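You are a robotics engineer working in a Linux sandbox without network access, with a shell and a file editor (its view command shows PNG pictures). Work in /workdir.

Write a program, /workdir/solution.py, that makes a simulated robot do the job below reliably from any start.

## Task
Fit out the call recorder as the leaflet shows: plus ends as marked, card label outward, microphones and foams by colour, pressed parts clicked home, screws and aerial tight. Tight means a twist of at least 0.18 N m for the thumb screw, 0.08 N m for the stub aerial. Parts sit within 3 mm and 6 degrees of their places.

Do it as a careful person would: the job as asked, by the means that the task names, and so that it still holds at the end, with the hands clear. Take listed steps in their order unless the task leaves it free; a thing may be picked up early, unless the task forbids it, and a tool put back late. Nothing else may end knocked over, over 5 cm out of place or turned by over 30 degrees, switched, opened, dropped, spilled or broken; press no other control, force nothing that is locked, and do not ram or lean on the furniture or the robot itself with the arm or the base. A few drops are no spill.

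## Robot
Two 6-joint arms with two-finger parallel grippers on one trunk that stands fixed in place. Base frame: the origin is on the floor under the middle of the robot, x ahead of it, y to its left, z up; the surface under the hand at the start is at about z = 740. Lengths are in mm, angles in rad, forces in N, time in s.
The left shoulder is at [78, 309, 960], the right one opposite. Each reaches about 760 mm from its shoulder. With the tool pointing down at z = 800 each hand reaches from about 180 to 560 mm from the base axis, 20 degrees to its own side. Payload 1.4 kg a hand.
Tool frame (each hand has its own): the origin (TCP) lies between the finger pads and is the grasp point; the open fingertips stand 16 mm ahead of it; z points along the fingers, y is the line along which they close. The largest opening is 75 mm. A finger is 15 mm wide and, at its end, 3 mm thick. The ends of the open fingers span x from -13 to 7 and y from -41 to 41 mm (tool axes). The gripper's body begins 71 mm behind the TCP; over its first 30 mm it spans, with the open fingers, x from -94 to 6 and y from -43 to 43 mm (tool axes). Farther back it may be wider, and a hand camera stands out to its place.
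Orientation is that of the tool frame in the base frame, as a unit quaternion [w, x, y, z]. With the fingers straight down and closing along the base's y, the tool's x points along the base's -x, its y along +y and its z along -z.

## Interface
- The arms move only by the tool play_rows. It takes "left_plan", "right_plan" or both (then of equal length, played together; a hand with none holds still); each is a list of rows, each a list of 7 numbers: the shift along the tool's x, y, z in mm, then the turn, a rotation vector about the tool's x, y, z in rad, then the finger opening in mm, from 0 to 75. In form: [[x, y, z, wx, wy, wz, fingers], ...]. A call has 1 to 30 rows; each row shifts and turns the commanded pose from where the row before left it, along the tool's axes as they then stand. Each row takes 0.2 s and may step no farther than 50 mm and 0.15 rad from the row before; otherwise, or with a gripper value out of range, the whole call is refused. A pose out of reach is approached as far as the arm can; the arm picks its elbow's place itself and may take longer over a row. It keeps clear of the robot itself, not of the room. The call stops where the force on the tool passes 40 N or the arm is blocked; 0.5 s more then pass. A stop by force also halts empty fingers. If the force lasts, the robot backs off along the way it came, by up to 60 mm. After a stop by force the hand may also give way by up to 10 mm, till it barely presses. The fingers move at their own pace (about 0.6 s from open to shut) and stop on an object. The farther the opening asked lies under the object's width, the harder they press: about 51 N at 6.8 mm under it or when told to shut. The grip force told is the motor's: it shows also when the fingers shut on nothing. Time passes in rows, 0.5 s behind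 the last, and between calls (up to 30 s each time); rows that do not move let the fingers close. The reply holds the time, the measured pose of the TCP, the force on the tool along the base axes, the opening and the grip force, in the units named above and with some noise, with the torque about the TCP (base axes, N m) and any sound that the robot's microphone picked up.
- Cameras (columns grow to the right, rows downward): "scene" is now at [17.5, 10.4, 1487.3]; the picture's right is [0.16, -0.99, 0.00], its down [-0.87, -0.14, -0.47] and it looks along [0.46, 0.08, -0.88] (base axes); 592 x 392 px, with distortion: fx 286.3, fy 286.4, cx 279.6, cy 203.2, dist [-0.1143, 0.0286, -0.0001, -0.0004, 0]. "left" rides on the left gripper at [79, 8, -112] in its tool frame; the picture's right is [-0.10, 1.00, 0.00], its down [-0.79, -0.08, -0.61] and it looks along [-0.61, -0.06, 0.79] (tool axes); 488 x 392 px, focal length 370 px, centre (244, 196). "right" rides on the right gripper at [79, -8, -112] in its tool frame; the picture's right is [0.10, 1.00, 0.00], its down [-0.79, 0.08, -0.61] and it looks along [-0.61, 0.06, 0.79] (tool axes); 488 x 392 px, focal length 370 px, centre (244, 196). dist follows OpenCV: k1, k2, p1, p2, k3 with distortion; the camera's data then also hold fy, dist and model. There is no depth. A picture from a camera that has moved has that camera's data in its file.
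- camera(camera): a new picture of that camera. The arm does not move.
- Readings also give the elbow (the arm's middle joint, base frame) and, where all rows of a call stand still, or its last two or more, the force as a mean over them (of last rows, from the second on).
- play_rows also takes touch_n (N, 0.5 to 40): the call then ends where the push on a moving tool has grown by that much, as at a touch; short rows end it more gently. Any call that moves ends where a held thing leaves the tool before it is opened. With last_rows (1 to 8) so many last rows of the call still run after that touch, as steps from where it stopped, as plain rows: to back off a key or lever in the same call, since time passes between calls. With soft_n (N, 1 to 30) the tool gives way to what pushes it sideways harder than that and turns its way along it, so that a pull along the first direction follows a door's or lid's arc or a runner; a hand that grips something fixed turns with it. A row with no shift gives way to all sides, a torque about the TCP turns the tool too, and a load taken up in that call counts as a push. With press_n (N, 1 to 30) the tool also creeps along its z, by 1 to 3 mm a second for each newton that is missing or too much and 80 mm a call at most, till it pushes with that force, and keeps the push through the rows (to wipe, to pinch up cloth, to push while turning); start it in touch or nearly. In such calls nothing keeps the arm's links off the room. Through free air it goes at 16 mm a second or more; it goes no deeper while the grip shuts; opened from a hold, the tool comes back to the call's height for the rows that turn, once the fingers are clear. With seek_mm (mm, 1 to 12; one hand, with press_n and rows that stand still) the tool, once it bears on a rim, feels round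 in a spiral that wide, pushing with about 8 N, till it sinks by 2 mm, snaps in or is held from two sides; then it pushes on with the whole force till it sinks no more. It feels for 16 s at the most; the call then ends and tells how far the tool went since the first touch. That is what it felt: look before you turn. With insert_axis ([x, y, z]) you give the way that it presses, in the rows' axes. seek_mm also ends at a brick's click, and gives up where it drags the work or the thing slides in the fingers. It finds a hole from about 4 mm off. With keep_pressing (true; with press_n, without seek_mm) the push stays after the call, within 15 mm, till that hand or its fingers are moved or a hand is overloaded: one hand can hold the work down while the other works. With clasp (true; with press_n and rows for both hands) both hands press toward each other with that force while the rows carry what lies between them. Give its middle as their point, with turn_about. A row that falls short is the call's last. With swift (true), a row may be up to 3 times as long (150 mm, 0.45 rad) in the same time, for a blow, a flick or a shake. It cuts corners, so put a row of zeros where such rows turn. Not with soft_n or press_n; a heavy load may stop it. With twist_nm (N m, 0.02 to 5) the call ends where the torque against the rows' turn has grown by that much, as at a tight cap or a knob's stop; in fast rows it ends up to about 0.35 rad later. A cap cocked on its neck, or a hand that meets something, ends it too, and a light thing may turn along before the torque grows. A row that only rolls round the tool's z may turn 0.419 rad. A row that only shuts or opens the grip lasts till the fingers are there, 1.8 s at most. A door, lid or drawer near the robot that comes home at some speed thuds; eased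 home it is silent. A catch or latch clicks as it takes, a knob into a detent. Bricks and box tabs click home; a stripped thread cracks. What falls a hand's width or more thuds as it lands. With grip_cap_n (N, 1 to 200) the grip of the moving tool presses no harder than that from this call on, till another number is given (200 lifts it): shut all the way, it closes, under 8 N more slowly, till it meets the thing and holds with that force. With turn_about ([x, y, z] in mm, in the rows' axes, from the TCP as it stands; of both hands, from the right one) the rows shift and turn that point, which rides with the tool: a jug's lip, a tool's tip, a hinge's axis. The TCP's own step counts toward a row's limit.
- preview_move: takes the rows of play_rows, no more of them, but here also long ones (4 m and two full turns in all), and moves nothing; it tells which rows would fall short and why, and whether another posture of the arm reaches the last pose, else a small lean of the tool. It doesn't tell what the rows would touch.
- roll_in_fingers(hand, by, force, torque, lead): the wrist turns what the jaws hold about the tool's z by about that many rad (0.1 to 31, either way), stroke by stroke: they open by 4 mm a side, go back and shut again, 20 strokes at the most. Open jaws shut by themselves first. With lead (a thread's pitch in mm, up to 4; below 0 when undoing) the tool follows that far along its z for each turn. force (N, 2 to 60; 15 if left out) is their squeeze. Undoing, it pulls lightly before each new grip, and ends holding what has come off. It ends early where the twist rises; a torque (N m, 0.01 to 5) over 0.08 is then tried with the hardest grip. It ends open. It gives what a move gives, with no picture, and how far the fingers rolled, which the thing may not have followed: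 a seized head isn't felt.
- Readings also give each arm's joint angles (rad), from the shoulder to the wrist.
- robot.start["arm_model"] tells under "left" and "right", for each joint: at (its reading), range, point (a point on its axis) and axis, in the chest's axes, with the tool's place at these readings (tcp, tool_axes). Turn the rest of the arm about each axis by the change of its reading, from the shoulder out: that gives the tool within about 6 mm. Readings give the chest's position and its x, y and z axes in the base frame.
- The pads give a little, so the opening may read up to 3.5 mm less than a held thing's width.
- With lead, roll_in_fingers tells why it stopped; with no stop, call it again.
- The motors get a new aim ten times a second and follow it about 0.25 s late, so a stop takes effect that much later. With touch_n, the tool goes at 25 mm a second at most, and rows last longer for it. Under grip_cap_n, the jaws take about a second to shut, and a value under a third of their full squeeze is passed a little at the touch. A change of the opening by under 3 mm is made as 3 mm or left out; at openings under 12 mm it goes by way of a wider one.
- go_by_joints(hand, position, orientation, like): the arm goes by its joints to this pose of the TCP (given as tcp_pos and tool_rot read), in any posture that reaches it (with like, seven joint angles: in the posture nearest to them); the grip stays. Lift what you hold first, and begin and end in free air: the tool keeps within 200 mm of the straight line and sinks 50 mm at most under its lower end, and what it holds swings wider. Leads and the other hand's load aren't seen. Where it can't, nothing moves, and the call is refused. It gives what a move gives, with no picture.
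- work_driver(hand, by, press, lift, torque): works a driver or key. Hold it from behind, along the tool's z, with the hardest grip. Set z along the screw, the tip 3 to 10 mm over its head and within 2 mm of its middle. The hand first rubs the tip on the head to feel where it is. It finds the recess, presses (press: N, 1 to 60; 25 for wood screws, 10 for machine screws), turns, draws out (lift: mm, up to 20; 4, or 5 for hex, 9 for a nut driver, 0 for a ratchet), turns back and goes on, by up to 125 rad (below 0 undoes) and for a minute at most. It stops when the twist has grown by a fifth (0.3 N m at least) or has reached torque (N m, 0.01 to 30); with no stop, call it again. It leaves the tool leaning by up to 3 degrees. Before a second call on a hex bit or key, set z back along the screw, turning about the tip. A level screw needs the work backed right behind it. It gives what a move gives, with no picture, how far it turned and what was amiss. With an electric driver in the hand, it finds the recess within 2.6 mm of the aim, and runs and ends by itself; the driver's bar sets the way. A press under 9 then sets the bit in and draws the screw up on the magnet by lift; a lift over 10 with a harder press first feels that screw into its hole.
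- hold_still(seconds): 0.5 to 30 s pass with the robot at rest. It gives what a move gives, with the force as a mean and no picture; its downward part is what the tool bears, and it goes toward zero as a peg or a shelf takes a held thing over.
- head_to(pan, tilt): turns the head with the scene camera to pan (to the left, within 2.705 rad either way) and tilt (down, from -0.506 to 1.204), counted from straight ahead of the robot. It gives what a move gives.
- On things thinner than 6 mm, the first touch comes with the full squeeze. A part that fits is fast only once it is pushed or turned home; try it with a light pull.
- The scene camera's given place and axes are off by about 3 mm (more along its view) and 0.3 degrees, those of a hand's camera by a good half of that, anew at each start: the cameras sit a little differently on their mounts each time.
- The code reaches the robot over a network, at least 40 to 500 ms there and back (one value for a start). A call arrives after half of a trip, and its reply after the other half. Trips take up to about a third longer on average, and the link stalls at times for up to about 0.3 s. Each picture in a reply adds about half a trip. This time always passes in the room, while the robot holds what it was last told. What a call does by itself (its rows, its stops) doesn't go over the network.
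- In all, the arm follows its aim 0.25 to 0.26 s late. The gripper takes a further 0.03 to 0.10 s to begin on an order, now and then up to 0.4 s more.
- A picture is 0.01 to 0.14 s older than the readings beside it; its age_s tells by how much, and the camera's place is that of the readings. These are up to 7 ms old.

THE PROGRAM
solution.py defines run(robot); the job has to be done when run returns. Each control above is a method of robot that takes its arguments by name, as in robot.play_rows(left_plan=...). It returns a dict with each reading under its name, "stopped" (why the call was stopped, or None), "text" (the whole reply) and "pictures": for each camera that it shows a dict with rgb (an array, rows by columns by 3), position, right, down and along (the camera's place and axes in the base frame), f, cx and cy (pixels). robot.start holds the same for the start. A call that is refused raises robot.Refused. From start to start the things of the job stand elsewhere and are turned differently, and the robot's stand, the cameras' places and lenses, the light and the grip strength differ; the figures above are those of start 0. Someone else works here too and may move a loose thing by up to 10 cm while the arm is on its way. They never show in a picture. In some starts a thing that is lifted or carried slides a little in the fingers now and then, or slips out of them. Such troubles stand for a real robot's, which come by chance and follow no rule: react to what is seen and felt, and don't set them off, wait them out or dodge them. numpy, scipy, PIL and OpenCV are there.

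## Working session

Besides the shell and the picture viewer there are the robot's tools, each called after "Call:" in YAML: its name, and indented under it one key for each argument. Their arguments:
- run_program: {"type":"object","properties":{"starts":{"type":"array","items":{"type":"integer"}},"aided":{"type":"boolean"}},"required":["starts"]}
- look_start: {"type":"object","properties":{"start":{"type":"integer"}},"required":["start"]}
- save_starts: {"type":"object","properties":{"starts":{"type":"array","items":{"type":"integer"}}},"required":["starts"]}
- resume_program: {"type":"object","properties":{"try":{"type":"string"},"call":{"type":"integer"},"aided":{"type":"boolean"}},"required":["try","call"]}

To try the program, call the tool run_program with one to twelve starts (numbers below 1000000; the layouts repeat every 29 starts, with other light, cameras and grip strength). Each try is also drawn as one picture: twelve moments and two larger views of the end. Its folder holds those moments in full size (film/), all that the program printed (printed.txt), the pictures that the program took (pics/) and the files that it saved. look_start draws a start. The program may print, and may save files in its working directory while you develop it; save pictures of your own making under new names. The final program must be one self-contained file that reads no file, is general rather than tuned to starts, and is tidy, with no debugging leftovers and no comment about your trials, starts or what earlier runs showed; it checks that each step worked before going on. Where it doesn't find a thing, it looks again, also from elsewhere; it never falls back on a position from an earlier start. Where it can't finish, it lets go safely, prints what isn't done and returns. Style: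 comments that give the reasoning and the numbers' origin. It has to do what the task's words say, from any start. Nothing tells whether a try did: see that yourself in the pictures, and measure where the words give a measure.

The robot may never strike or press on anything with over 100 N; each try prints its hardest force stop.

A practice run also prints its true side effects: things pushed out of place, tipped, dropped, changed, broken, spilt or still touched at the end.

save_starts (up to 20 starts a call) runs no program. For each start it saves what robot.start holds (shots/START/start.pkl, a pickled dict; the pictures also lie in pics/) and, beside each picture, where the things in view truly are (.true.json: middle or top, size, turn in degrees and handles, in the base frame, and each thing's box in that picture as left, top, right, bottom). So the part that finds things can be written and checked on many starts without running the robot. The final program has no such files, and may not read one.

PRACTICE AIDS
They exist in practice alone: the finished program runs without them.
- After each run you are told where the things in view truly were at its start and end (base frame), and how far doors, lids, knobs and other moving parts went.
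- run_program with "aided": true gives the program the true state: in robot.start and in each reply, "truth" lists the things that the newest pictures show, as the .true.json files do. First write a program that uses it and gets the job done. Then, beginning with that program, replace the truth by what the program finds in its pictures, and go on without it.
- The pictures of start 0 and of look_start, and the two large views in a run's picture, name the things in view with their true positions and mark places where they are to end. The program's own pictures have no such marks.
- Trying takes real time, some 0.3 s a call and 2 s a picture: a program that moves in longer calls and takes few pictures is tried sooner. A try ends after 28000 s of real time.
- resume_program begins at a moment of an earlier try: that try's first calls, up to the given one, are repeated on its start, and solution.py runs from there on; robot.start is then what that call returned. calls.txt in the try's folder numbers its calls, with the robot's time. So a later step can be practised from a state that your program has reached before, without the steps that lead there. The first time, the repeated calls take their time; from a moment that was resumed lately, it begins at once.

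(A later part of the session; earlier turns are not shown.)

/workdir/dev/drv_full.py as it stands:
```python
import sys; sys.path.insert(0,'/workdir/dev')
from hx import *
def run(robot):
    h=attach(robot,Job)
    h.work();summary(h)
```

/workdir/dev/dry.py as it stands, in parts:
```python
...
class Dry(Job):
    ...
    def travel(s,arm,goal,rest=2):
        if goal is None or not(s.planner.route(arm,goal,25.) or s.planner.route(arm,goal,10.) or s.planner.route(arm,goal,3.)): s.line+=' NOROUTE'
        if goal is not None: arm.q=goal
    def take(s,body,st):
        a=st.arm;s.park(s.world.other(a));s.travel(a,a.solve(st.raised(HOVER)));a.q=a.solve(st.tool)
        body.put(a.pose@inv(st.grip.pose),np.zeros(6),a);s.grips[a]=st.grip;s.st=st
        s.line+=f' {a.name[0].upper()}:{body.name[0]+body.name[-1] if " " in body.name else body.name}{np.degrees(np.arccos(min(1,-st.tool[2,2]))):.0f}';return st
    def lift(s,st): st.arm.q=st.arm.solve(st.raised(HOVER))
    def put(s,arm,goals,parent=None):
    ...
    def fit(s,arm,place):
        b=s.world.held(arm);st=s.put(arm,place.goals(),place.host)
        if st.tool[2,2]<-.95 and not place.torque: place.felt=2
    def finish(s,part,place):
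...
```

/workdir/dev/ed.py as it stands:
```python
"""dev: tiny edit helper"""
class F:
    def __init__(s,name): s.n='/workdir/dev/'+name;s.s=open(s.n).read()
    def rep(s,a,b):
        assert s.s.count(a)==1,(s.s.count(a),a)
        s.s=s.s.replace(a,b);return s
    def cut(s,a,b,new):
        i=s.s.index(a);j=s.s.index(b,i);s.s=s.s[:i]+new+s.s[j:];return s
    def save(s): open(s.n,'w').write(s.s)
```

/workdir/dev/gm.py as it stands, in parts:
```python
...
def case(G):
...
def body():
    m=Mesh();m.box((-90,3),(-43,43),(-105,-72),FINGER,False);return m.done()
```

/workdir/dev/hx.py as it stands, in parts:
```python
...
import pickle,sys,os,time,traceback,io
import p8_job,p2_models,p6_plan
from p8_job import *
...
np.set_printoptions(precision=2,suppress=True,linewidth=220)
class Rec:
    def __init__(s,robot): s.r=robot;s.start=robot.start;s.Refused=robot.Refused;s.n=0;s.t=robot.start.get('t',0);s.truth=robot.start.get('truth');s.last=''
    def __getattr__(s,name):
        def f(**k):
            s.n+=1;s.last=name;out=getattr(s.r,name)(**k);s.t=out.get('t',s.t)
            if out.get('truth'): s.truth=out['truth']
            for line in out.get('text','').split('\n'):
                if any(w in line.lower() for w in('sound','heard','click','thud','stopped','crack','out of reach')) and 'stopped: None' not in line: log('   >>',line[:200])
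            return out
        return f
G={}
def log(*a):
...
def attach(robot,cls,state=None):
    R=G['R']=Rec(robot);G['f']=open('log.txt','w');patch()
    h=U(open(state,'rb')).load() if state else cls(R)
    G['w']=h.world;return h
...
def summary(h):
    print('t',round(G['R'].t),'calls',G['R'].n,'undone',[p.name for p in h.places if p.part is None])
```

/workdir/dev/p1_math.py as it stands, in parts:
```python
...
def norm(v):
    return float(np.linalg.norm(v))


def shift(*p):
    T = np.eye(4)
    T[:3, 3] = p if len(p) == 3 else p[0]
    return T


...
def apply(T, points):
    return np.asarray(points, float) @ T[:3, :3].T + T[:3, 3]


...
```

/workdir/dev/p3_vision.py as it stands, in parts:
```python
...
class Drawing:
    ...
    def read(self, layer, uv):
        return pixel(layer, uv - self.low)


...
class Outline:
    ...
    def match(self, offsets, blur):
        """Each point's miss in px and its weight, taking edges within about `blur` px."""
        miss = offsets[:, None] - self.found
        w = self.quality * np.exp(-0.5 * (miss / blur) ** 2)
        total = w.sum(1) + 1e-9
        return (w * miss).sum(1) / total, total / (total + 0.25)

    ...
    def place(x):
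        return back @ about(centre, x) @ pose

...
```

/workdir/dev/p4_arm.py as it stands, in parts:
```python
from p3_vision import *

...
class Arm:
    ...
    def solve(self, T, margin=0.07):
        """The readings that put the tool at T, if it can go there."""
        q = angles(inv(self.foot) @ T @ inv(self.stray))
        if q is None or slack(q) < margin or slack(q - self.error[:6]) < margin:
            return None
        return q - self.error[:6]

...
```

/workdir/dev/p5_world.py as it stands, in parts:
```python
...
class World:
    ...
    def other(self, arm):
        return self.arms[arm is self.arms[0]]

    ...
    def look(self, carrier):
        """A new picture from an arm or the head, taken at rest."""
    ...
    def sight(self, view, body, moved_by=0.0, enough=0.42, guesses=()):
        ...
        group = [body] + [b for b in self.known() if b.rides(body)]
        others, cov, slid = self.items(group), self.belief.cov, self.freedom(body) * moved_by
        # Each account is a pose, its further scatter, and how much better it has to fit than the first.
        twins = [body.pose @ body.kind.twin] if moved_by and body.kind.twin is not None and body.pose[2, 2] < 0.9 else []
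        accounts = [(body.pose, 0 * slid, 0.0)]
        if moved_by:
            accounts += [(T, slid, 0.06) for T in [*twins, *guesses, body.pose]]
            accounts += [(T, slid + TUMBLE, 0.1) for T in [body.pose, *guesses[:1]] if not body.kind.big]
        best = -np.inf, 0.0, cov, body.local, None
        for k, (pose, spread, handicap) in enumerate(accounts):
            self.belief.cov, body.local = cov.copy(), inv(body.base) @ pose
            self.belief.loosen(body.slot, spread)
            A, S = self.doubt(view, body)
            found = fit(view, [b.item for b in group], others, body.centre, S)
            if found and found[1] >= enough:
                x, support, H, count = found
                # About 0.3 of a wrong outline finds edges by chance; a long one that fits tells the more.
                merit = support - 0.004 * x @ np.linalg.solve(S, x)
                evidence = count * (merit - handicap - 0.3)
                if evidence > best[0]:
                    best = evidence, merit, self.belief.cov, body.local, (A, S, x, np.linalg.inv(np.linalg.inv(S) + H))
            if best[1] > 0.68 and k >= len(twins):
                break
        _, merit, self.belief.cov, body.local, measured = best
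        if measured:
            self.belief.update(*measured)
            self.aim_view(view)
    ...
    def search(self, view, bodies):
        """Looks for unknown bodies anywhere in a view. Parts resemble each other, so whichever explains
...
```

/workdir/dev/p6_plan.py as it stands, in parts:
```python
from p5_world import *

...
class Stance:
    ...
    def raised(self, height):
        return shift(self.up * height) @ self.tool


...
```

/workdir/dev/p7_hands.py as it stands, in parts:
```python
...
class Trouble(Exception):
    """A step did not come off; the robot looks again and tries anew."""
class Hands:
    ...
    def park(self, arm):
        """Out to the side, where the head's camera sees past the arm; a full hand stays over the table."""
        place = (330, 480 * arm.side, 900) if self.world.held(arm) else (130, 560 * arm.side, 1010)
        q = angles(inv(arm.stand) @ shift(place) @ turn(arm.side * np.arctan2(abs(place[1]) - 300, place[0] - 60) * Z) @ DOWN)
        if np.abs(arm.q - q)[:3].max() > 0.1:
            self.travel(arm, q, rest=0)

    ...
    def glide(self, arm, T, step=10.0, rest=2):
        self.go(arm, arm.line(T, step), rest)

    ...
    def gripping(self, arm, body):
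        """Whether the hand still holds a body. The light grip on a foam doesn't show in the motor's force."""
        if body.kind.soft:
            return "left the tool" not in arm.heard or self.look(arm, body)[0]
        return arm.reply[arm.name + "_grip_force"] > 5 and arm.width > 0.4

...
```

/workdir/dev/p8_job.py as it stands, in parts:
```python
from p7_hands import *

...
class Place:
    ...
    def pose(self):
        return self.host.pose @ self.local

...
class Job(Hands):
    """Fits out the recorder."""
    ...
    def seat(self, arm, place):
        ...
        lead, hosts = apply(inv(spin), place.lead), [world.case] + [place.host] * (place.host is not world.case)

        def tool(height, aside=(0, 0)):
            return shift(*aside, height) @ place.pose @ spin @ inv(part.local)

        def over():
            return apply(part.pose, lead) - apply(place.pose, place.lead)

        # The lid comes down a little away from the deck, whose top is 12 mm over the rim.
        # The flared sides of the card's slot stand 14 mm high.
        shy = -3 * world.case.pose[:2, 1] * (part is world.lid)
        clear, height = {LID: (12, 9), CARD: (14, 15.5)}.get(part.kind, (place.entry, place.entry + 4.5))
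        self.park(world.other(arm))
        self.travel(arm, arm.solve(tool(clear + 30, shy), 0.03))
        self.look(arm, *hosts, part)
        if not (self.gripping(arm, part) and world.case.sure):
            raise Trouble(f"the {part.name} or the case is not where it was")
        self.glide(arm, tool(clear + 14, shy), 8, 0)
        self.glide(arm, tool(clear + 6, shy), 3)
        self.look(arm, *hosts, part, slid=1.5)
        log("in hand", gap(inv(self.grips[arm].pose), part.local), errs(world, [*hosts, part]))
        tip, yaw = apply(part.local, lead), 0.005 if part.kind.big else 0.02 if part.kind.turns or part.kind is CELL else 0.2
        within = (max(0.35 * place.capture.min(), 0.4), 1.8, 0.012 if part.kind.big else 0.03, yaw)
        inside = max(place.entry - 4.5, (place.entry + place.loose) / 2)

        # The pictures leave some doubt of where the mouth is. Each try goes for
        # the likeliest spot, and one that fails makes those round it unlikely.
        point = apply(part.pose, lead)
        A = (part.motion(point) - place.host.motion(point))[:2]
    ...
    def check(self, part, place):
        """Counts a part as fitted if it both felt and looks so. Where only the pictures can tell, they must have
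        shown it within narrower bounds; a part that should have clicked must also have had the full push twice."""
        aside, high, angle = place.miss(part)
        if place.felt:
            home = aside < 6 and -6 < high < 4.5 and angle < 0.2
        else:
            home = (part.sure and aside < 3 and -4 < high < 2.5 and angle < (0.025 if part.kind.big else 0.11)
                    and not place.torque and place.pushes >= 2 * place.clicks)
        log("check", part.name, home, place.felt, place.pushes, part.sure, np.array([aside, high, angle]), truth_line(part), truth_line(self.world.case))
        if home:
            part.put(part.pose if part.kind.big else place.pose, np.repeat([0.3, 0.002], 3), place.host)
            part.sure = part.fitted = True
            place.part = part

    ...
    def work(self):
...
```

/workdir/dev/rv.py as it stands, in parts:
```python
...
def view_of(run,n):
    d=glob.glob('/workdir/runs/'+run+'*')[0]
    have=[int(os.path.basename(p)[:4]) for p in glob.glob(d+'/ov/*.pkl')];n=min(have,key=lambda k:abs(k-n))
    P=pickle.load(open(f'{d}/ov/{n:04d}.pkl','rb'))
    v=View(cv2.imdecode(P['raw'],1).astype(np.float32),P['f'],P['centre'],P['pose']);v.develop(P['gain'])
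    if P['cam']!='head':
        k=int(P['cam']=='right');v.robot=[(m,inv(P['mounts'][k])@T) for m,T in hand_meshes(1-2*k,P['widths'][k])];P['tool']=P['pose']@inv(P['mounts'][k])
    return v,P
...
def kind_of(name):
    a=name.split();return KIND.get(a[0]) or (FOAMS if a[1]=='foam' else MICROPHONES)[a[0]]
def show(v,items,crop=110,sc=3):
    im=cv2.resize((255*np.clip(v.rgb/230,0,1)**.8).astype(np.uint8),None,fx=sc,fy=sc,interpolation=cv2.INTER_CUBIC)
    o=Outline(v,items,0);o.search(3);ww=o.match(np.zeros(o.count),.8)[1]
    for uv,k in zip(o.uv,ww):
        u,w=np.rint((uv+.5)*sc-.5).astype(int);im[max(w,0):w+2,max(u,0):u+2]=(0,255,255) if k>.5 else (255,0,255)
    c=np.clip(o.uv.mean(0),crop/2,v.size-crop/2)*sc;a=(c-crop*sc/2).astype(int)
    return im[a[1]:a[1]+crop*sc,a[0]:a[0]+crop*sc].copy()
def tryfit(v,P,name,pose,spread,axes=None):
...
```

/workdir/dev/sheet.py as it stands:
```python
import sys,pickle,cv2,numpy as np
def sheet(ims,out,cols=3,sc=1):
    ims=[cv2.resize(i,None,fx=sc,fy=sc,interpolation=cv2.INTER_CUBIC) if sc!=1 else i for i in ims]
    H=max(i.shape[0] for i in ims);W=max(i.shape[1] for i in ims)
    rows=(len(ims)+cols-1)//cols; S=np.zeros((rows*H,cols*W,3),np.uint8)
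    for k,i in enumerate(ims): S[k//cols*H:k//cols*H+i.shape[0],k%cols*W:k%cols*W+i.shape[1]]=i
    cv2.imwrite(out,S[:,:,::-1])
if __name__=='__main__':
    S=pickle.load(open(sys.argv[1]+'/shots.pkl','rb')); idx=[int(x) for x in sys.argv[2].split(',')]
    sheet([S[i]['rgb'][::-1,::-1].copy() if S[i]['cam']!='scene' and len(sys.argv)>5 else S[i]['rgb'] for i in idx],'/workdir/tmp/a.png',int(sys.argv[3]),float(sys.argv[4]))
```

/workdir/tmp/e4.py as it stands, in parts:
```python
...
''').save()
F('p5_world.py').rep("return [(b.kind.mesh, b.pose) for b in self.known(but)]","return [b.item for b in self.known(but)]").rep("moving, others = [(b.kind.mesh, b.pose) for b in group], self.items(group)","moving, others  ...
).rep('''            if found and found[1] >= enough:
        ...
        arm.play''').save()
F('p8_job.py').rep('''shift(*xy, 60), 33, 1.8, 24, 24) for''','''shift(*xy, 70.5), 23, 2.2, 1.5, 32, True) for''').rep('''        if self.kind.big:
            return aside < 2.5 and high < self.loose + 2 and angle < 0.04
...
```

```bash
cd /workdir/dev; python - <<'EOF'
from ed import F
f=F('dry.py')
f.rep("    def take(s,body,st):","    def lift(s,body,st):")
f.rep(""";return st
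    def lift(s,st): st.arm.q=st.arm.solve(st.raised(HOVER))""",";a.q=a.solve(st.raised(HOVER))")
f.s=f.s.replace("place.felt=2","place.felt=True");f.save()
EOF
cat > /tmp/t2.py <<'EOF'
from rv import *
ims=[]
for run,n,name in [('021_start45',265,'card'),('021_start45',542,'card'),('021_start38',271,'card'),('021_start38',368,'card'),('021_start45',560,'card'),('022_start30',5,'red foam'),('022_start30',9,'red foam'),('022_start30',17,'red foam'),('022_start30',26,'red foam'),('022_start30',33,'red foam'),('022_start30',36,'red foam'),('022_start30',40,'red foam'),('022_start30',72,'red foam'),('022_start30',95,'red foam'),('022_start30',59,'red foam'),('022_start30',179,'yellow foam'),('022_start30',184,'yellow foam'),('022_start30',193,'yellow foam'),('022_start30',202,'yellow foam'),('022_start30',209,'yellow foam')]:
    v,P=view_of(run,n);T=P['things'][name];res=[]
    held=np.linalg.norm(P['tool'][:3,3]-apply(T,kind_of(name).middle))<30
    for G_ in (T,shift(0,0,7)@T):
        r=tryfit(v,P,name,G_,[1.6,.2,4,.012,.12,.04] if held else [3,3,.5,.03,.03,.1],P['tool'] if held else None)
        if r: res.append(r)
    tr=[t['centre'] for t in P['truth'] or [] if name.split()[-1] in t['name'] and np.linalg.norm(np.array(t['centre'])-apply(T,kind_of(name).middle))<30]
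    print(run,n,held,[(round(r[0],2),r[1],(apply(r[2],kind_of(name).middle)-tr[0]).round(1) if tr else None) for r in res])
    if res:
        b=max(res,key=lambda r:(r[0]-.3)*r[1]);ims.append(show(v,b[3],170,1.5) if False else cv2.resize(show(v,b[3],170,2),(260,260)))
sheet(ims,'/workdir/tmp/a.png',5,1)
EOF
PYTHONPATH=.:$PYTHONPATH python /tmp/t2.py
```

```text
021_start45 265 True [(0.61, 88, array([ 0.2,  0.5, -5. ])), (0.62, 83, array([ 0.5,  1.6, -1.1]))]
021_start45 542 True [(0.62, 121, array([ -2.5,  12.5, -18.2])), (0.62, 121, array([ -2.3,  13.4, -12.7]))]
021_start38 271 True [(0.68, 79, array([-7.8,  5.3, -0.4])), (0.65, 75, array([-7.8,  6.5,  3.4]))]
021_start38 368 True [(0.64, 118, array([-7. ,  4.8,  0.7])), (0.65, 95, array([-7. ,  4.8,  7. ]))]
021_start45 560 False [(0.55, 160, array([-3.7,  1. , -1.7])), (0.53, 134, array([-3.4,  4.1,  4.9]))]
022_start30 5 False [(0.79, 168, array([ 6.7, -1.7,  0.6])), (0.73, 169, array([ 4.4, -2.6,  5.6]))]
022_start30 9 False [(0.76, 187, array([ 6.5, -1.6,  0.7])), (0.69, 189, array([ 4.3, -2.4,  4.7]))]
022_start30 17 True [(0.52, 120, array([ 6.8, -0.1, -0. ])), (0.51, 121, array([ 5.9, -0.4,  1.4]))]
022_start30 26 True [(0.37, 121, array([ 5.3, -0.7, -0.2])), (0.37, 122, array([ 4.5, -0.8,  0.9]))]
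022_start30 33 True [(0.37, 122, array([ 5.8, -0.5, -1.2])), (0.35, 120, array([ 4.7, -0.5,  0.4]))]
022_start30 36 True [(0.36, 107, array([ 5.9, -0.3, -2.6])), (0.36, 106, array([ 5.3, -0.4, -1.7]))]
022_start30 40 True [(0.56, 185, array([ 4.3, -1.2,  0.2])), (0.56, 184, array([ 4.3, -1.2,  0.2]))]
022_start30 72 True [(0.41, 114, array([ 5.9,  0. , -2.3])), (0.42, 113, array([ 4. , -0.1,  0.3]))]
022_start30 95 True [(0.46, 112, array([3.1, 0.2, 0.3])), (0.46, 113, array([2.5, 0.1, 1.2]))]
022_start30 59 True [(0.57, 163, array([ 4.3, -0.4, -0.5])), (0.58, 161, array([ 4.2, -0.4, -0.3]))]
022_start30 179 False [(0.45, 183, array([ 7.7, -0.4, -0.8])), (0.43, 185, array([3.1, 0.9, 5.2]))]
022_start30 184 False [(0.42, 197, array([ 7.6, -0.5, -0.7])), (0.31, 207, array([2. , 0.5, 4.4]))]
022_start30 193 False [(0.42, 197, array([ 7.6, -0.5, -0.7])), (0.31, 207, array([2. , 0.5, 4.4]))]
022_start30 202 False [(0.42, 197, array([ 7.6, -0.5, -0.7])), (0.31, 207, array([2. , 0.5, 4.4]))]
022_start30 209 False [(0.42, 197, array([ 7.6, -0.5, -0.7])), (0.31, 207, array([2. , 0.5, 4.4]))]
```

View /workdir/tmp/a.png

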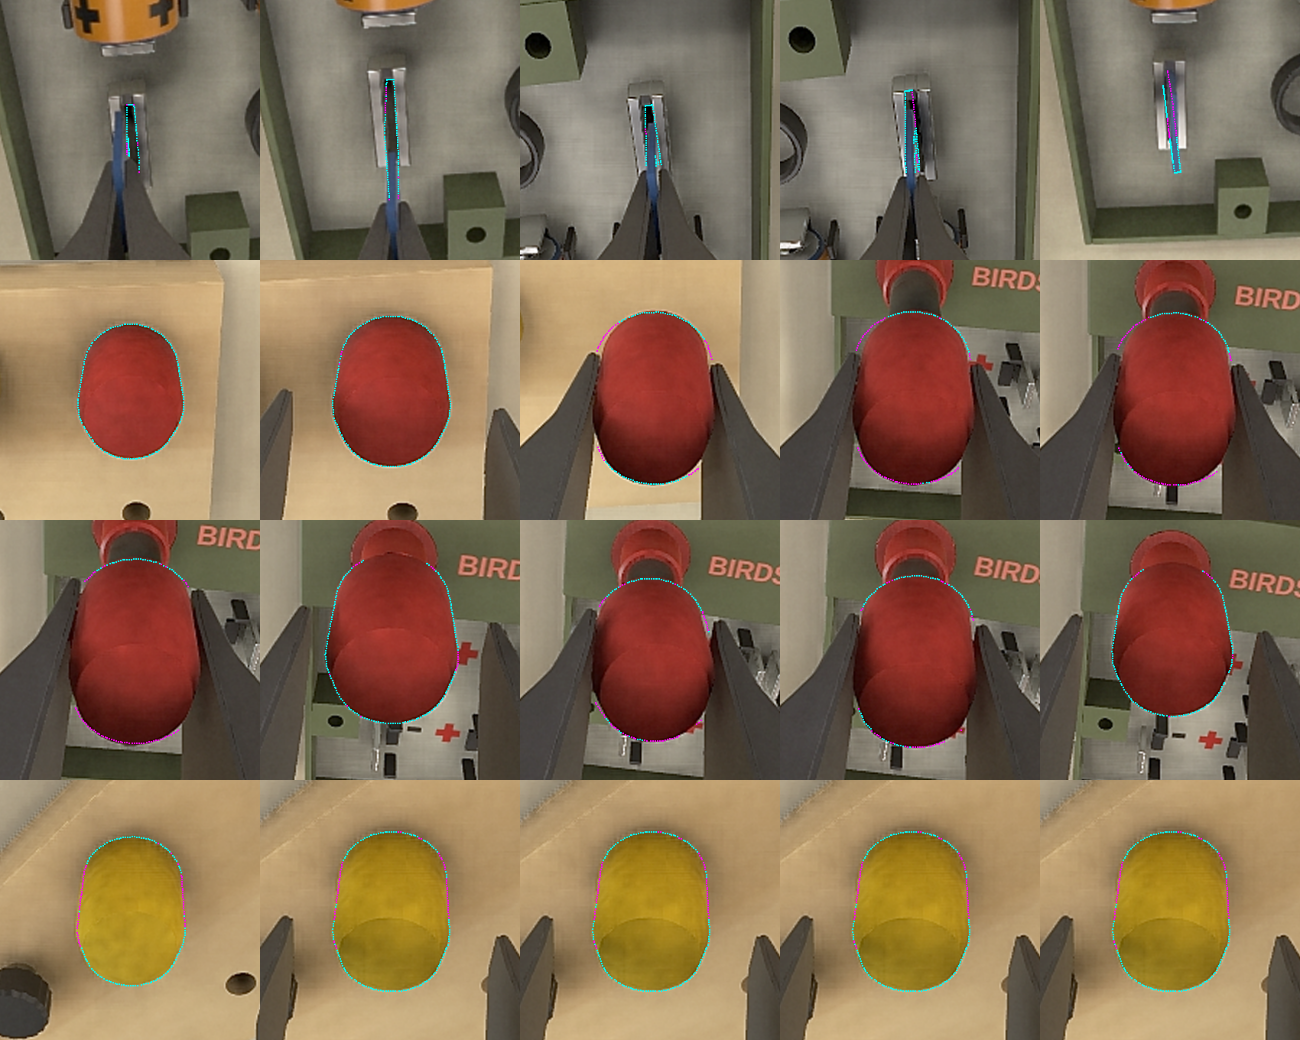

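```bash
cd /workdir/dev; cat > /tmp/e3.py <<'EOF'
from ed import F
f=F('p5_world.py')
f.rep('''        best = -np.inf, 0.0, cov, body.local, None
''','''        enough *= 0.7 if body.kind.soft else 1      # a foam's edges are faint, and a grip shifts them
        best = -np.inf, 0.0, cov, body.local, None
''')
f.rep("# About 0.3 of a wrong outline finds edges by chance; a long one that fits tells the more.","# Even a wrong outline finds some edges by chance; a long one that fits tells the more.")
f.rep("count * (merit - handicap - 0.3)","count * (merit - handicap - 0.7 * enough)")
f.save()
f=F('p8_job.py')
f.cut("        # The lid comes down a little","        log(\"in hand\"",'''        # The lid comes down a little away from the deck, whose top is 12 mm over the rim. The card is
        # looked at beside its slot, which looks like its edge, and whose flared sides stand 14 mm high.
        clear, height, away = {LID: (12, 9, 3), CARD: (14, 15.5, 16)}.get(part.kind, (place.entry, place.entry + 4.5, 0))
        shy = -away * world.case.pose[:2, 1]
        self.park(world.other(arm))
        self.travel(arm, arm.solve(tool(clear + 30, shy), 0.03))
        self.look(arm, *hosts, part)
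        if not (self.gripping(arm, part) and world.case.sure):
            raise Trouble(f"the {part.name} or the case is not where it was")
        shy *= part is world.lid
        self.glide(arm, tool(clear + 14, shy), 8, 0)
        self.glide(arm, tool(clear + 6, shy), 3)
        self.look(arm, *hosts, *[part] * (part is not world.card), slid=1.5)
''')
f.rep("home = aside < 6 and -6 < high < 4.5 and angle < 0.2","home = place.clicks or (aside < 6 and -6 < high < 4.5 and angle < 0.2)")
f.rep('''"""Counts a part as fitted if it both felt and looks so. Where only''','''"""Counts a part as fitted if it has clicked, or is tight and looks so. Where only''')
f.save()
f=F('hx.py')
f.rep("s.n+=1;s.last=name;","s.n+=1;s.last=name\n            if s.n>G.get('cap',2400): raise Capped()\n            ")
f.rep("class Rec:","class Capped(Exception): pass\nclass Rec:")
f.save()
open('drv_full.py','w').write('''import sys; sys.path.insert(0,'/workdir/dev')
from hx import *
def run(robot):
    h=attach(robot,Job)
    try: h.work()
    except Capped: print('capped')
    summary(h)
''')
EOF
PYTHONPATH=.:$PYTHONPATH python /tmp/e3.py; cat > build.py <<'EOF'
"""dev: joins the parts into one self-contained file"""
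import re,sys,ast
out=[]
for n in ('p1_math','p2_models','p3_vision','p4_arm','p5_world','p6_plan','p7_hands','p8_job'):
    lines=[l for l in open(f'/workdir/dev/{n}.py').read().split('\n')
           if not(re.match(r'from p\d_',l) or '# DEV' in l or re.match(r'\s*log\(',l))]
    out.append('\n'.join(lines).strip('\n'))
text=open('/workdir/dev/head.txt').read()+'\n\n\n'.join(out)+'\n\n\ndef run(robot):\n    Job(robot).work()\n'
text=re.sub(r'\n{4,}','\n\n\n',text);text=re.sub(r'\n\n\n(?=    )','\n\n',text)
ast.parse(text)
assert not re.search(r'\b(log|errs|truth_line|peek)\(',re.sub(r'np\.log\w*\(','',text))
open(sys.argv[1] if len(sys.argv)>1 else '/workdir/solution.py','w').write(text);print(len(text.split('\n')),'lines')
EOF
cat > head.txt <<'EOF'
"""Fits out the call recorder: cells, card, drier, lid, thumb screws, aerial, microphones, foams.

The robot keeps one belief of where its hands and all things truly are, and mends it with each
picture by fitting models of the things to the picture's edges. Each step plans a grip from that
belief, is checked by click, twist or eye, and is tried anew from a fresh look if it has failed.
"""
EOF
python build.py /workdir/tmp/final.py; PYTHONPATH=.:$PYTHONPATH timeout 500 python dry.py 29 38 2>&1 | tail -8
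```

```text
2483 lines
The recorder is fitted out.
29: L:c10>0(T) R:case40>40(T) L:c30>0 L:c20>0 L:c10>0 L:c415>15 L:card0>0 L:drier0>0(T) R:drier40>50 DRAG:lid[-66.  18.] L:lid40>40(T) L:lid0>0 R:s135>55(turn16) R:s23>3(T) R:s227>45(turn16) R:aerial0>0(turn16) R:re29>65 R:ye15>15 R:rm0>0 R:ym15>15 | case [350. 100.] 120 39 s
The recorder is fitted out.
38: R:case15>15(T) L:c215>15 L:c115>0 L:c421>15 DRAG:cell 3[-97.  26.] L:c345>0(T) R:c30>0 L:card0>0 L:drier0>0 L:lid40>40(T) L:lid15>15 R:s20>0(T) R:s225>65(turn16) L:s10>0(T) L:s135>55(turn16) R:aerial0>0(turn6) R:re16>4(T) R:re39>55 R:ye15>15 R:rm0>0 R:ym0>0 | case [310.   0.] 90 39 s
```

```bash
cd /workdir; cp dev/drv_full.py solution.py
```

```text
(no output)
```

Call:
run_program:
  starts: [59,63,70,78]
  aided: true

```text
start 59: the program ran to its end; ended at 170 s after 112 calls; force stops 0; side effects: none; picture: runs/023_start59/film.png
truly, at the start (base frame, mm): recorder case middle [422.0, 4.0, 764.0], turned -72.0 degrees; drier canister middle [492.0, 211.0, 764.0], turned 74.0 degrees; recorder lid middle [683.0, 143.0, 760.0], turned 98.0 degrees; recorder cell middle [349.0, 271.0, 753.0], turned 112.0 degrees; recorder cell middle [401.0, 369.0, 753.0], turned 142.0 degrees; recorder cell middle [472.0, 404.0, 758.0], turned 110.0 degrees; recorder cell middle [613.0, -18.0, 753.0], turned 174.0 degrees; memory card middle [484.0, 351.0, 765.0], turned -88.0 degrees; thumb screw middle [435.0, -328.0, 770.0], turned -65.0 degrees; thumb screw middle [460.0, -383.0, 770.0], turned -65.0 degrees; stub aerial middle [510.0, -343.0, 804.0], turned -65.0 degrees; red microphone middle [636.0, -117.0, 750.0], turned -36.0 degrees; yellow microphone middle [598.0, -176.0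, 750.0], turned 13.0 degrees; red foam windshield middle [382.0, -220.0, 790.0], turned -65.0 degrees; yellow foam windshield middle [407.0, -275.0, 790.0], turned -65.0 degrees; drilled block middle [450.0, -288.0, 759.0], turned -65.0 degrees
truly, at the end (base frame, mm): recorder case middle [422.0, 4.0, 764.0], turned -72.0 degrees; drier canister middle [492.0, 211.0, 764.0], turned 74.0 degrees; recorder lid middle [683.0, 143.0, 760.0], turned 98.0 degrees; recorder cell middle [349.0, 271.0, 753.0], turned 112.0 degrees; recorder cell middle [401.0, 369.0, 753.0], turned 142.0 degrees; recorder cell middle [472.0, 404.0, 758.0], turned 110.0 degrees; recorder cell middle [613.0, -18.0, 753.0], turned 174.0 degrees; memory card middle [484.0, 351.0, 765.0], turned -88.0 degrees; thumb screw middle [435.0, -328.0, 770.0], turned -65.0 degrees; thumb screw middle [460.0, -383.0, 770.0], turned -65.0 degrees; stub aerial middle [510.0, -343.0, 804.0], turned -65.0 degrees; red microphone middle [636.0, -117.0, 750.0], turned -36.0 degrees; yellow microphone middle [598.0, -176.0, 750.0], turned 13.0 degrees; red foam windshield middle [382.0, -220.0, 790.0], turned -65.0 degrees; yellow foam windshield middle [407.0, -275.0, 790.0], turned -65.0 degrees
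t 170 calls 112 undone ['cell', 'cell', 'cell', 'cell', 'card', 'drier', 'lid', 'thumb screw', 'thumb screw', 'aerial', 'red microphone', 'yellow microphone', 'red foam', 'yellow foam']

start 63: the program ran to its end; ended at 860 s after 600 calls; force stops 0; side effects: rec card is still touched; picture: runs/023_start63/film.png
truly, at the start (base frame, mm): recorder case middle [694.0, 59.0, 764.0], turned 28.0 degrees; drier canister middle [475.0, 329.0, 755.0], turned -108.0 degrees; recorder cell middle [341.0, 329.0, 753.0], turned -57.0 degrees; recorder cell middle [395.0, 102.0, 753.0], turned -84.0 degrees; recorder cell middle [525.0, 326.0, 762.0], turned -47.0 degrees; recorder cell middle [435.0, 13.0, 753.0], turned -20.0 degrees; memory card middle [544.0, 394.0, 765.0], turned -93.0 degrees; thumb screw middle [477.0, -243.0, 770.0], turned -104.0 degrees; thumb screw middle [473.0, -362.0, 752.0], turned -111.0 degrees; stub aerial middle [526.0, -302.0, 804.0], turned -104.0 degrees; red microphone middle [719.0, -120.0, 750.0], turned -79.0 degrees; yellow microphone middle [669.0, -234.0, 750.0], turned -134.0 degrees; red foam windshield middle [503.0, -126.0, 790.0], turned -104.0 degrees; yellow foam windshield middle [489.0, -184.0, 790.0], turned -104.0 degrees; cell board middle [576.0, 314.0, 750.0], turned -93.0 degrees; drilled block middle [514.0, -221.0, 759.0], turned -104.0 degrees
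truly, at the end (base frame, mm): recorder case middle [347.0, 118.0, 764.0], turned 99.0 degrees; drier canister middle [475.0, 329.0, 755.0], turned -108.0 degrees; recorder lid middle [779.0, 362.0, 760.0], turned -180.0 degrees; recorder cell middle [343.0, 124.0, 762.0], turned 99.0 degrees; recorder cell middle [399.0, 69.0, 762.0], turned 100.0 degrees; recorder cell middle [389.0, 132.0, 762.0], turned 99.0 degrees; recorder cell middle [354.0, 61.0, 762.0], turned 99.0 degrees; memory card middle [479.0, 205.0, 875.0], turned 121.0 degrees; thumb screw middle [477.0, -243.0, 770.0], turned -104.0 degrees; thumb screw middle [473.0, -362.0, 752.0], turned -111.0 degrees; stub aerial middle [526.0, -302.0, 804.0], turned -104.0 degrees; red microphone middle [719.0, -120.0, 750.0], turned -79.0 degrees; yellow microphone middle [669.0, -234.0, 750.0], turned -134.0 degrees; red foam windshield middle [503.0, -126.0, 790.0], turned -104.0 degrees; yellow foam windshield middle [489.0, -184.0, 790.0], turned -104.0 degrees; cell board middle [590.0, 316.0, 750.0], turned -94.0 degrees
t 860 calls 600 undone ['card', 'drier', 'lid', 'thumb screw', 'thumb screw', 'aerial', 'red microphone', 'yellow microphone', 'red foam', 'yellow foam']

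start 70: the program ran to its end; ended at 556 s after 354 calls; force stops 0; side effects: none; picture: runs/023_start70/film.png
truly, at the start (base frame, mm): recorder case middle [485.0, -133.0, 764.0], turned -92.0 degrees; drier canister middle [379.0, 113.0, 755.0], turned -132.0 degrees; recorder lid middle [667.0, 158.0, 760.0], turned -101.0 degrees; recorder cell middle [520.0, 215.0, 762.0], turned -120.0 degrees; recorder cell middle [678.0, -111.0, 753.0], turned -124.0 degrees; recorder cell middle [291.0, -63.0, 753.0], turned 51.0 degrees; recorder cell middle [328.0, -164.0, 753.0], turned 110.0 degrees; memory card middle [449.0, 196.0, 765.0], turned -92.0 degrees; thumb screw middle [424.0, -436.0, 770.0], turned -92.0 degrees; thumb screw middle [430.0, -530.0, 770.0], turned -27.0 degrees; stub aerial middle [484.0, -483.0, 804.0], turned -92.0 degrees; red microphone middle [551.0, -290.0, 750.0], turned -121.0 degrees; yellow microphone middle [573.0, -392.0, 750.0], turned 64.0 degrees; red foam windshield middle [426.0, -316.0, 790.0], turned -92.0 degrees; yellow foam windshield middle [424.0, -376.0, 790.0], turned -92.0 degrees; drilled block middle [455.0, -407.0, 759.0], turned -92.0 degrees
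truly, at the end (base frame, mm): recorder case middle [358.0, -101.0, 764.0], turned -179.0 degrees; drier canister middle [379.0, 113.0, 755.0], turned -132.0 degrees; recorder lid middle [667.0, 158.0, 760.0], turned -101.0 degrees; recorder cell middle [351.0, -103.0, 762.0], turned -179.0 degrees; recorder cell middle [351.0, -57.0, 762.0], turned -180.0 degrees; recorder cell middle [415.0, -56.0, 762.0], turned -179.0 degrees; recorder cell middle [415.0, -102.0, 762.0], turned -180.0 degrees; memory card middle [310.0, 39.0, 741.0], turned 49.0 degrees; thumb screw middle [424.0, -436.0, 770.0], turned -92.0 degrees; thumb screw middle [430.0, -530.0, 770.0], turned -27.0 degrees; stub aerial middle [484.0, -483.0, 804.0], turned -92.0 degrees; red microphone middle [551.0, -290.0, 750.0], turned -121.0 degrees; yellow microphone middle [573.0, -392.0, 750.0], turned 64.0 degrees; red foam windshield middle [426.0, -316.0, 790.0], turned -92.0 degrees; yellow foam windshield middle [424.0, -376.0, 790.0], turned -92.0 degrees; drilled block middle [455.0, -407.0, 759.0], turned -92.0 degrees
t 556 calls 354 undone ['card', 'drier', 'lid', 'thumb screw', 'thumb screw', 'aerial', 'red microphone', 'yellow microphone', 'red foam', 'yellow foam']

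start 78: the program ran to its end; ended at 2561 s after 1558 calls; force stops 3, the hardest at 40 N; side effects: rec screw on the floor; picture: runs/023_start78/film.png
truly, at the start (base frame, mm): recorder case middle [528.0, 94.0, 764.0], turned -79.0 degrees; recorder lid middle [723.0, 232.0, 760.0], turned 85.0 degrees; recorder cell middle [614.0, 298.0, 753.0], turned -101.0 degrees; recorder cell middle [367.0, 193.0, 753.0], turned -28.0 degrees; recorder cell middle [550.0, 543.0, 753.0], turned -22.0 degrees; recorder cell middle [349.0, 283.0, 753.0], turned 83.0 degrees; memory card middle [480.0, 443.0, 765.0], turned -90.0 degrees; thumb screw middle [339.0, -73.0, 749.0], turned -135.0 degrees; thumb screw middle [379.0, -305.0, 752.0], turned -130.0 degrees; stub aerial middle [546.0, -283.0, 804.0], turned -83.0 degrees; red microphone middle [628.0, -105.0, 750.0], turned 77.0 degrees; yellow microphone middle [531.0, -179.0, 790.0], turned -83.0 degrees; red foam windshield middle [462.0, -127.0, 790.0], turned -83.0 degrees; yellow foam windshield middle [469.0, -187.0, 790.0], turned -83.0 degrees; cell board middle [515.0, 365.0, 750.0], turned -90.0 degrees; drilled block middle [505.0, -213.0, 759.0], turned -83.0 degrees
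truly, at the end (base frame, mm): recorder case middle [331.0, 53.0, 764.0], turned 180.0 degrees; recorder lid middle [331.0, 74.0, 782.0], turned 180.0 degrees; thumb screw middle [433.0, 73.0, 785.0], turned -40.0 degrees; stub aerial middle [546.0, -283.0, 804.0], turned -83.0 degrees; red microphone middle [628.0, -105.0, 750.0], turned 77.0 degrees; yellow microphone middle [531.0, -179.0, 790.0], turned -83.0 degrees; red foam windshield middle [462.0, -127.0, 790.0], turned -83.0 degrees; yellow foam windshield middle [469.0, -187.0, 790.0], turned -83.0 degrees
t 2561 calls 1558 undone ['thumb screw', 'aerial', 'red microphone', 'yellow microphone', 'red foam', 'yellow foam']
```

```bash
cd /workdir; for s in 59 63 70; do echo "--- $s"; grep "!!\|=====\|check \|relay\|case to\|lost\|>>" runs/023_start$s/log.txt | sed 's/np.float64//g' | cut -c1-170 | uniq -f2 | head -50; done
```

```text
--- 59
[39 86] lost aerial
[39 86] lost drier
[42 93] !! Trying again: there is no place to look from
[112 170] !! Not fitted: cell, cell, cell, cell, card, drier, lid, thumb screw, thumb screw, aerial, red microphone, yellow microphone, red foam, yellow foam
--- 63
[34 80] case to [370.  50.] 1.83 left 2.8 [ 0.3  -0.57 -0.77] ['cell 2', 'cell 3']
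[34 80] relay cell 2 right 5.2 [ 377.01 -177.01  752.71] [-0.71  0.71 -0.  ]
[60 122] case to [370.  50.] 1.83 left 2.8 [ 0.3  -0.57 -0.77] ['cell 3']
[60 122] relay cell 3 right 5.6 [ 400.   -144.05  752.71] [ 0.  1. -0.]
[87 164] case to [370.  50.] 1.83 left 2.8 [ 0.3  -0.57 -0.77] []
[110 210] ===== cell cell 3 right 2.7 [-0.    0.02 -1.  ] [402.0, -120.0, 753.0] yaw 90.0 tilt 0
[136 260]    >> heard: snap
[143 268] check cell 3 True True 1 True [1.04 2.26 0.01] [391.0, -3.0, 763.0] yaw 105.0 tilt 2 [379.0, 53.0, 764.0] yaw 105.0 tilt 0
[143 268] ===== cell cell 2 right 3.1 [-0.01  0.01 -1.  ] [362.0, -159.0, 753.0] yaw 135.0 tilt 0
[174 314]    >> heard: snap
[181 323] check cell 2 True True 1 True [1.01 1.99 0.02] [435.0, 9.0, 763.0] yaw 105.0 tilt 2 [379.0, 53.0, 764.0] yaw 105.0 tilt 0
[181 323] ===== cell cell 1 left 2.9 [ 0.06 -0.1  -0.99] [341.0, 329.0, 753.0] yaw -57.0 tilt 0
[213 376]    >> heard: snap
[220 384] check cell 1 True True 1 True [0.31 2.13 0.04] [374.0, 60.0, 763.0] yaw 104.0 tilt 2 [378.0, 54.0, 764.0] yaw 105.0 tilt 0
[220 384] ===== cell cell 4 left 4.5 [-0.01  0.01 -1.  ] [525.0, 326.0, 762.0] yaw -47.0 tilt 17
[245 427]    >> heard: snap
[252 435] check cell 4 True True 1 True [0.18 1.24 0.02] [418.0, 73.0, 762.0] yaw 105.0 tilt 18 [377.0, 54.0, 764.0] yaw 105.0 tilt 0
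[252 435] ===== card card left 2.7 [ 0.01  0.26 -0.97] [545.0, 394.0, 765.0] yaw -93.0 tilt 0
[383 603] !! Trying again: the card did not find its way in
[392 612] !! Trying again: the card or the case is not where it was
[401 622] lost case
[465 706] !! Trying again: the card did not find its way in
[523 779] !! Trying again: the card lies badly in the hand
[582 838] !! Trying again: there is nowhere to put the card
[600 860] !! Not fitted: card, drier, lid, thumb screw, thumb screw, aerial, red microphone, yellow microphone, red foam, yellow foam
--- 70
[15 30] lost red microphone
[30 59] case to [ 390. -150.] -2.62 right 45 [ 0.01  0.26 -0.97] ['cell 2']
[30 59] relay cell 2 right 3.3 [302.99  57.01 752.71] [ 0.71 -0.71 -0.  ]
[57 104] case to [ 350. -100.] 3.14 right 45 [ 0. -0. -1.] ['cell 1']
[57 104] relay cell 1 left 4.3 [337.01 177.01 752.71] [-0.71 -0.71 -0.  ]
[86 156] case to [ 350. -100.] 3.14 right 45 [ 0. -0. -1.] []
[114 202] ===== cell cell 2 right 2.6 [ 0. -0. -1.] [325.0, 35.0, 753.0] yaw -45.0 tilt 0
[139 245]    >> heard: snap
[146 253] check cell 2 True True 1 True [0.16 2.23 0.02] [417.0, -102.0, 762.0] yaw 180.0 tilt 1 [360.0, -100.0, 764.0] yaw -180.0 tilt 0
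[146 253] ===== cell cell 1 left 2.9 [ 0.17  0.17 -0.97] [325.0, 159.0, 753.0] yaw -134.0 tilt 0
[174 300]    >> heard: snap
[181 308] check cell 1 True True 1 True [0.74 2.26 0.  ] [417.0, -56.0, 762.0] yaw -180.0 tilt 1 [360.0, -100.0, 764.0] yaw -180.0 tilt 0
[181 308] ===== cell cell 4 left 3.2 [ 0.12  0.21 -0.97] [520.0, 215.0, 762.0] yaw -120.0 tilt 0
[208 345]    >> heard: snap
[215 353] check cell 4 True True 1 True [1.07 2.61 0.01] [352.0, -102.0, 762.0] yaw -180.0 tilt 0 [359.0, -100.0, 764.0] yaw -180.0 tilt 0
[215 353] relay cell 3 right 11.4 [337.01  57.01 752.71] [-0.71 -0.71 -0.  ]
[245 405] ===== cell cell 3 right 2.7 [-0.01 -0.01 -1.  ] [329.0, 39.0, 753.0] yaw -135.0 tilt 0
[272 443]    >> heard: snap
[279 451] check cell 3 True True 1 True [0.41 2.32 0.03] [351.0, -57.0, 762.0] yaw -180.0 tilt 1 [358.0, -101.0, 764.0] yaw -179.0 tilt 0
[279 451] ===== card card left 3.7 [-0.01 -0.26 -0.97] [449.0, 196.0, 765.0] yaw -92.0 tilt 0
[292 475] !! Trying again: the card lies badly in the hand
[354 556] !! Not fitted: card, drier, lid, thumb screw, thumb screw, aerial, red microphone, yellow microphone, red foam, yellow foam
```

```bash
cd /workdir; grep "!!\|=====\|check \|relay\|case to\|lost\|>>\|drag" runs/023_start78/log.txt | sed 's/np.float64//g' | cut -c1-170 | uniq -f2 | head -120
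```

```text
[34 85] case to [330.  50.] 3.14 left 45 [ 0.05 -0.25 -0.97] []
[62 139] ===== cell cell 2 left 2.8 [-0.01 -0.07 -1.  ] [349.0, 283.0, 753.0] yaw 83.0 tilt 0
[95 196]    >> heard: snap
[104 207] check cell 2 True True 1 True [0.16 1.45 0.01] [391.0, 50.0, 762.0] yaw 180.0 tilt 1 [334.0, 53.0, 764.0] yaw 179.0 tilt 0
[104 207] ===== cell cell 3 left 4.1 [ 0.21 -0.15 -0.97] [550.0, 543.0, 753.0] yaw -22.0 tilt 0
[137 265]    >> heard: snap
[144 275] check cell 3 True True 1 True [0.32 1.71 0.02] [390.0, 97.0, 762.0] yaw 180.0 tilt 1 [333.0, 53.0, 764.0] yaw 180.0 tilt 0
[144 275] ===== cell cell 4 left 4.7 [ 0.26 -0.03 -0.97] [614.0, 298.0, 753.0] yaw -101.0 tilt 0
[178 327]    >> heard: snap
[185 336] check cell 4 True True 1 True [0.36 1.61 0.02] [324.0, 52.0, 762.0] yaw -179.0 tilt 19 [332.0, 54.0, 764.0] yaw 180.0 tilt 0
[185 336] ===== cell cell 1 right 5.6 [ 0.13  0.22 -0.97] [294.0, 197.0, 753.0] yaw -21.0 tilt 21
[190 354] !! Trying again: the cell 1 is not where it was
[196 363] lost cell 1
[196 363] ===== cell cell 1 right 6.0 [ 0.04  0.26 -0.97] [294.0, 197.0, 753.0] yaw -21.0 tilt 21
[224 409]    >> heard: snap
[231 418] check cell 1 True True 1 True [0.29 1.59 0.02] [323.0, 97.0, 762.0] yaw 180.0 tilt 6 [331.0, 53.0, 764.0] yaw -180.0 tilt 0
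[231 418] ===== card card left 3.7 [ 0.02 -0.26 -0.97] [480.0, 443.0, 765.0] yaw -90.0 tilt 0
[340 574] !! Trying again: the card did not find its way in
[423 685]    >> stopped in row 3 (left hand): the force on the tool passed its limit at 40 N (the readings are from after the stop); the commanded pose is now the measure
[446 716] !! Trying again: the card did not find its way in
[794 1184] !! Trying again: the card stuck 5 mm over its place
[878 1296] !! Trying again: the card did not find its way in
[898 1322]    >> stopped in row 3 (left hand): the force on the tool passed its limit at 40 N (the readings are from after the stop); the commanded pose is now the measur
[943 1384]    >> heard: snap
[951 1395] check card True True 1 True [1.61 2.03 0.03] [263.0, 99.0, 762.0] yaw 179.0 tilt 0 [330.0, 53.0, 764.0] yaw -179.0 tilt 0
[951 1395] ===== drier drier left 3.9 [ 0.63  0.16 -0.76] [705.0, 384.0, 755.0] yaw 105.0 tilt 0
[985 1449] check drier True False 0 True [0.84 0.01 0.02] [264.0, 51.0, 761.0] yaw 17.0 tilt 0 [330.0, 53.0, 764.0] yaw -179.0 tilt 0
[990 1462] drag lid left -1.58 [-68.   0.   0.] [ 0.64 -0.06 -0.76] [ 0.1  1.  -0. ] [24.53  0.   10.52] [723.0, 232.0, 760.0] yaw 85.0 tilt 0
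[995 1473]  dragging [22.03 -1.26 11.6 ] [-0.6, -0.4, 3.6]
[996 1474]  dragging [21.68 -1.25 11.26] [1.8, -0.3, 3.9]
[997 1478]  dragging [-50.39   1.15   7.41] [4.8, -0.7, 7.6]
[1002 1486] dragged True [-71.75   3.07  -0.06] [652.0, 237.0, 760.0] yaw 83.0 tilt 0
[1007 1492] relay lid left 15.0 [520.  80. 734.] [0. 0. 1.]
[1039 1542] ===== lid lid left 2.9 [ 0.   -0.26 -0.97] [528.0, 75.0, 760.0] yaw 89.0 tilt 0
[1077 1603] check lid True False 1 True [1.4  0.03 0.  ] [330.0, 74.0, 782.0] yaw -179.0 tilt 0 [330.0, 53.0, 764.0] yaw -179.0 tilt 0
[1077 1603] ===== thumb screw screw 2 left 4.5 [ 0.02 -0.15 -0.99] [339.0, -73.0, 749.0] yaw -135.0 tilt 72
[1115 1664] !! Trying again: the screw 2 stuck 10 mm over its place
[1151 1714] check screw 2 False False 0 True [4.53 1.18 0.01] [443.0, 90.0, 790.0] yaw 52.0 tilt 56 [330.0, 53.0, 764.0] yaw -179.0 tilt 0
[1175 1760] !! Trying again: the fingers shut to 0.0 mm on the screw 2
[1181 1768] lost screw 2
[1181 1768] ===== thumb screw screw 2 right 5.8 [ 0.02  0.27 -0.96] [465.0, -24.0, 749.0] yaw 82.0 tilt 72
[1220 1836] check screw 2 False False 0 True [0.69 5.27 0.07] [432.0, 74.0, 791.0] yaw -150.0 tilt 0 [330.0, 53.0, 764.0] yaw -180.0 tilt 0
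[1241 1888]    >> stopped in row 4 (left hand): the torque grew by the amount asked; the commanded pose is now the measured one
[1247 1896] check screw 2 False True 0 True [0.2  4.54 0.  ] [432.0, 74.0, 790.0] yaw -1.0 tilt 0 [330.0, 53.0, 764.0] yaw -180.0 tilt 0
[1345 2137]    >> stopped in row 5 (left hand): the torque grew by the amount asked; the commanded pose is now the measured one
[1351 2145] check screw 2 True True 0 True [ 0.64 -0.66  0.01] [433.0, 74.0, 785.0] yaw -40.0 tilt 0 [331.0, 53.0, 764.0] yaw 180.0 tilt 0
[1355 2158] !! Trying again: the screw 1 is not where it was
[1361 2167] ===== thumb screw screw 1 right 3.8 [-0.05  0.03 -1.  ] [379.0, -305.0, 752.0] yaw -130.0 tilt 90
[1401 2228] check screw 1 False False 0 True [ 9.98 -5.82  0.29] [208.0, 76.0, 797.0] yaw -126.0 tilt 88 [331.0, 53.0, 764.0] yaw 180.0 tilt 0
[1401 2228] ===== thumb screw screw 1 left 3.2 [-0.2   0.21 -0.96] [208.0, 76.0, 797.0] yaw -126.0 tilt 88
[1407 2247] !! Trying again: the screw 1 is not where it was
[1413 2258] ===== thumb screw screw 1 left 4.1 [-0.11 -0.03 -0.99] [208.0, 76.0, 797.0] yaw -126.0 tilt 88
[1416 2266] !! Trying again: the screw 1 is not where it was
[1422 2280] ===== thumb screw screw 1 right 4.3 [-0.58  0.45 -0.68] [208.0, 76.0, 797.0] yaw -126.0 tilt 88
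[1457 2340] check screw 1 False False 0 True [12.06 -0.11  0.02] [215.0, 74.0, 790.0] yaw 129.0 tilt 54 [331.0, 53.0, 764.0] yaw 180.0 tilt 0
[1457 2340] ===== thumb screw screw 1 left 2.4 [-0.02  0.01 -1.  ] [215.0, 74.0, 790.0] yaw 129.0 tilt 54
[1463 2359] !! Trying again: the screw 1 is not where it was
[1471 2381] ===== thumb screw screw 1 left 2.5 [-0.02  0.01 -1.  ] [215.0, 74.0, 790.0] yaw 129.0 tilt 54
[1495 2430] !! Trying again: the fingers shut to 19.8 mm on the screw 1
[1497 2432]    >> heard: thud
[1504 2451] lost screw 1
[1526 2511] !! Trying again: the screw 1 is out of reach
[1558 2561] !! Not fitted: thumb screw, aerial, red microphone, yellow microphone, red foam, yellow foam
```

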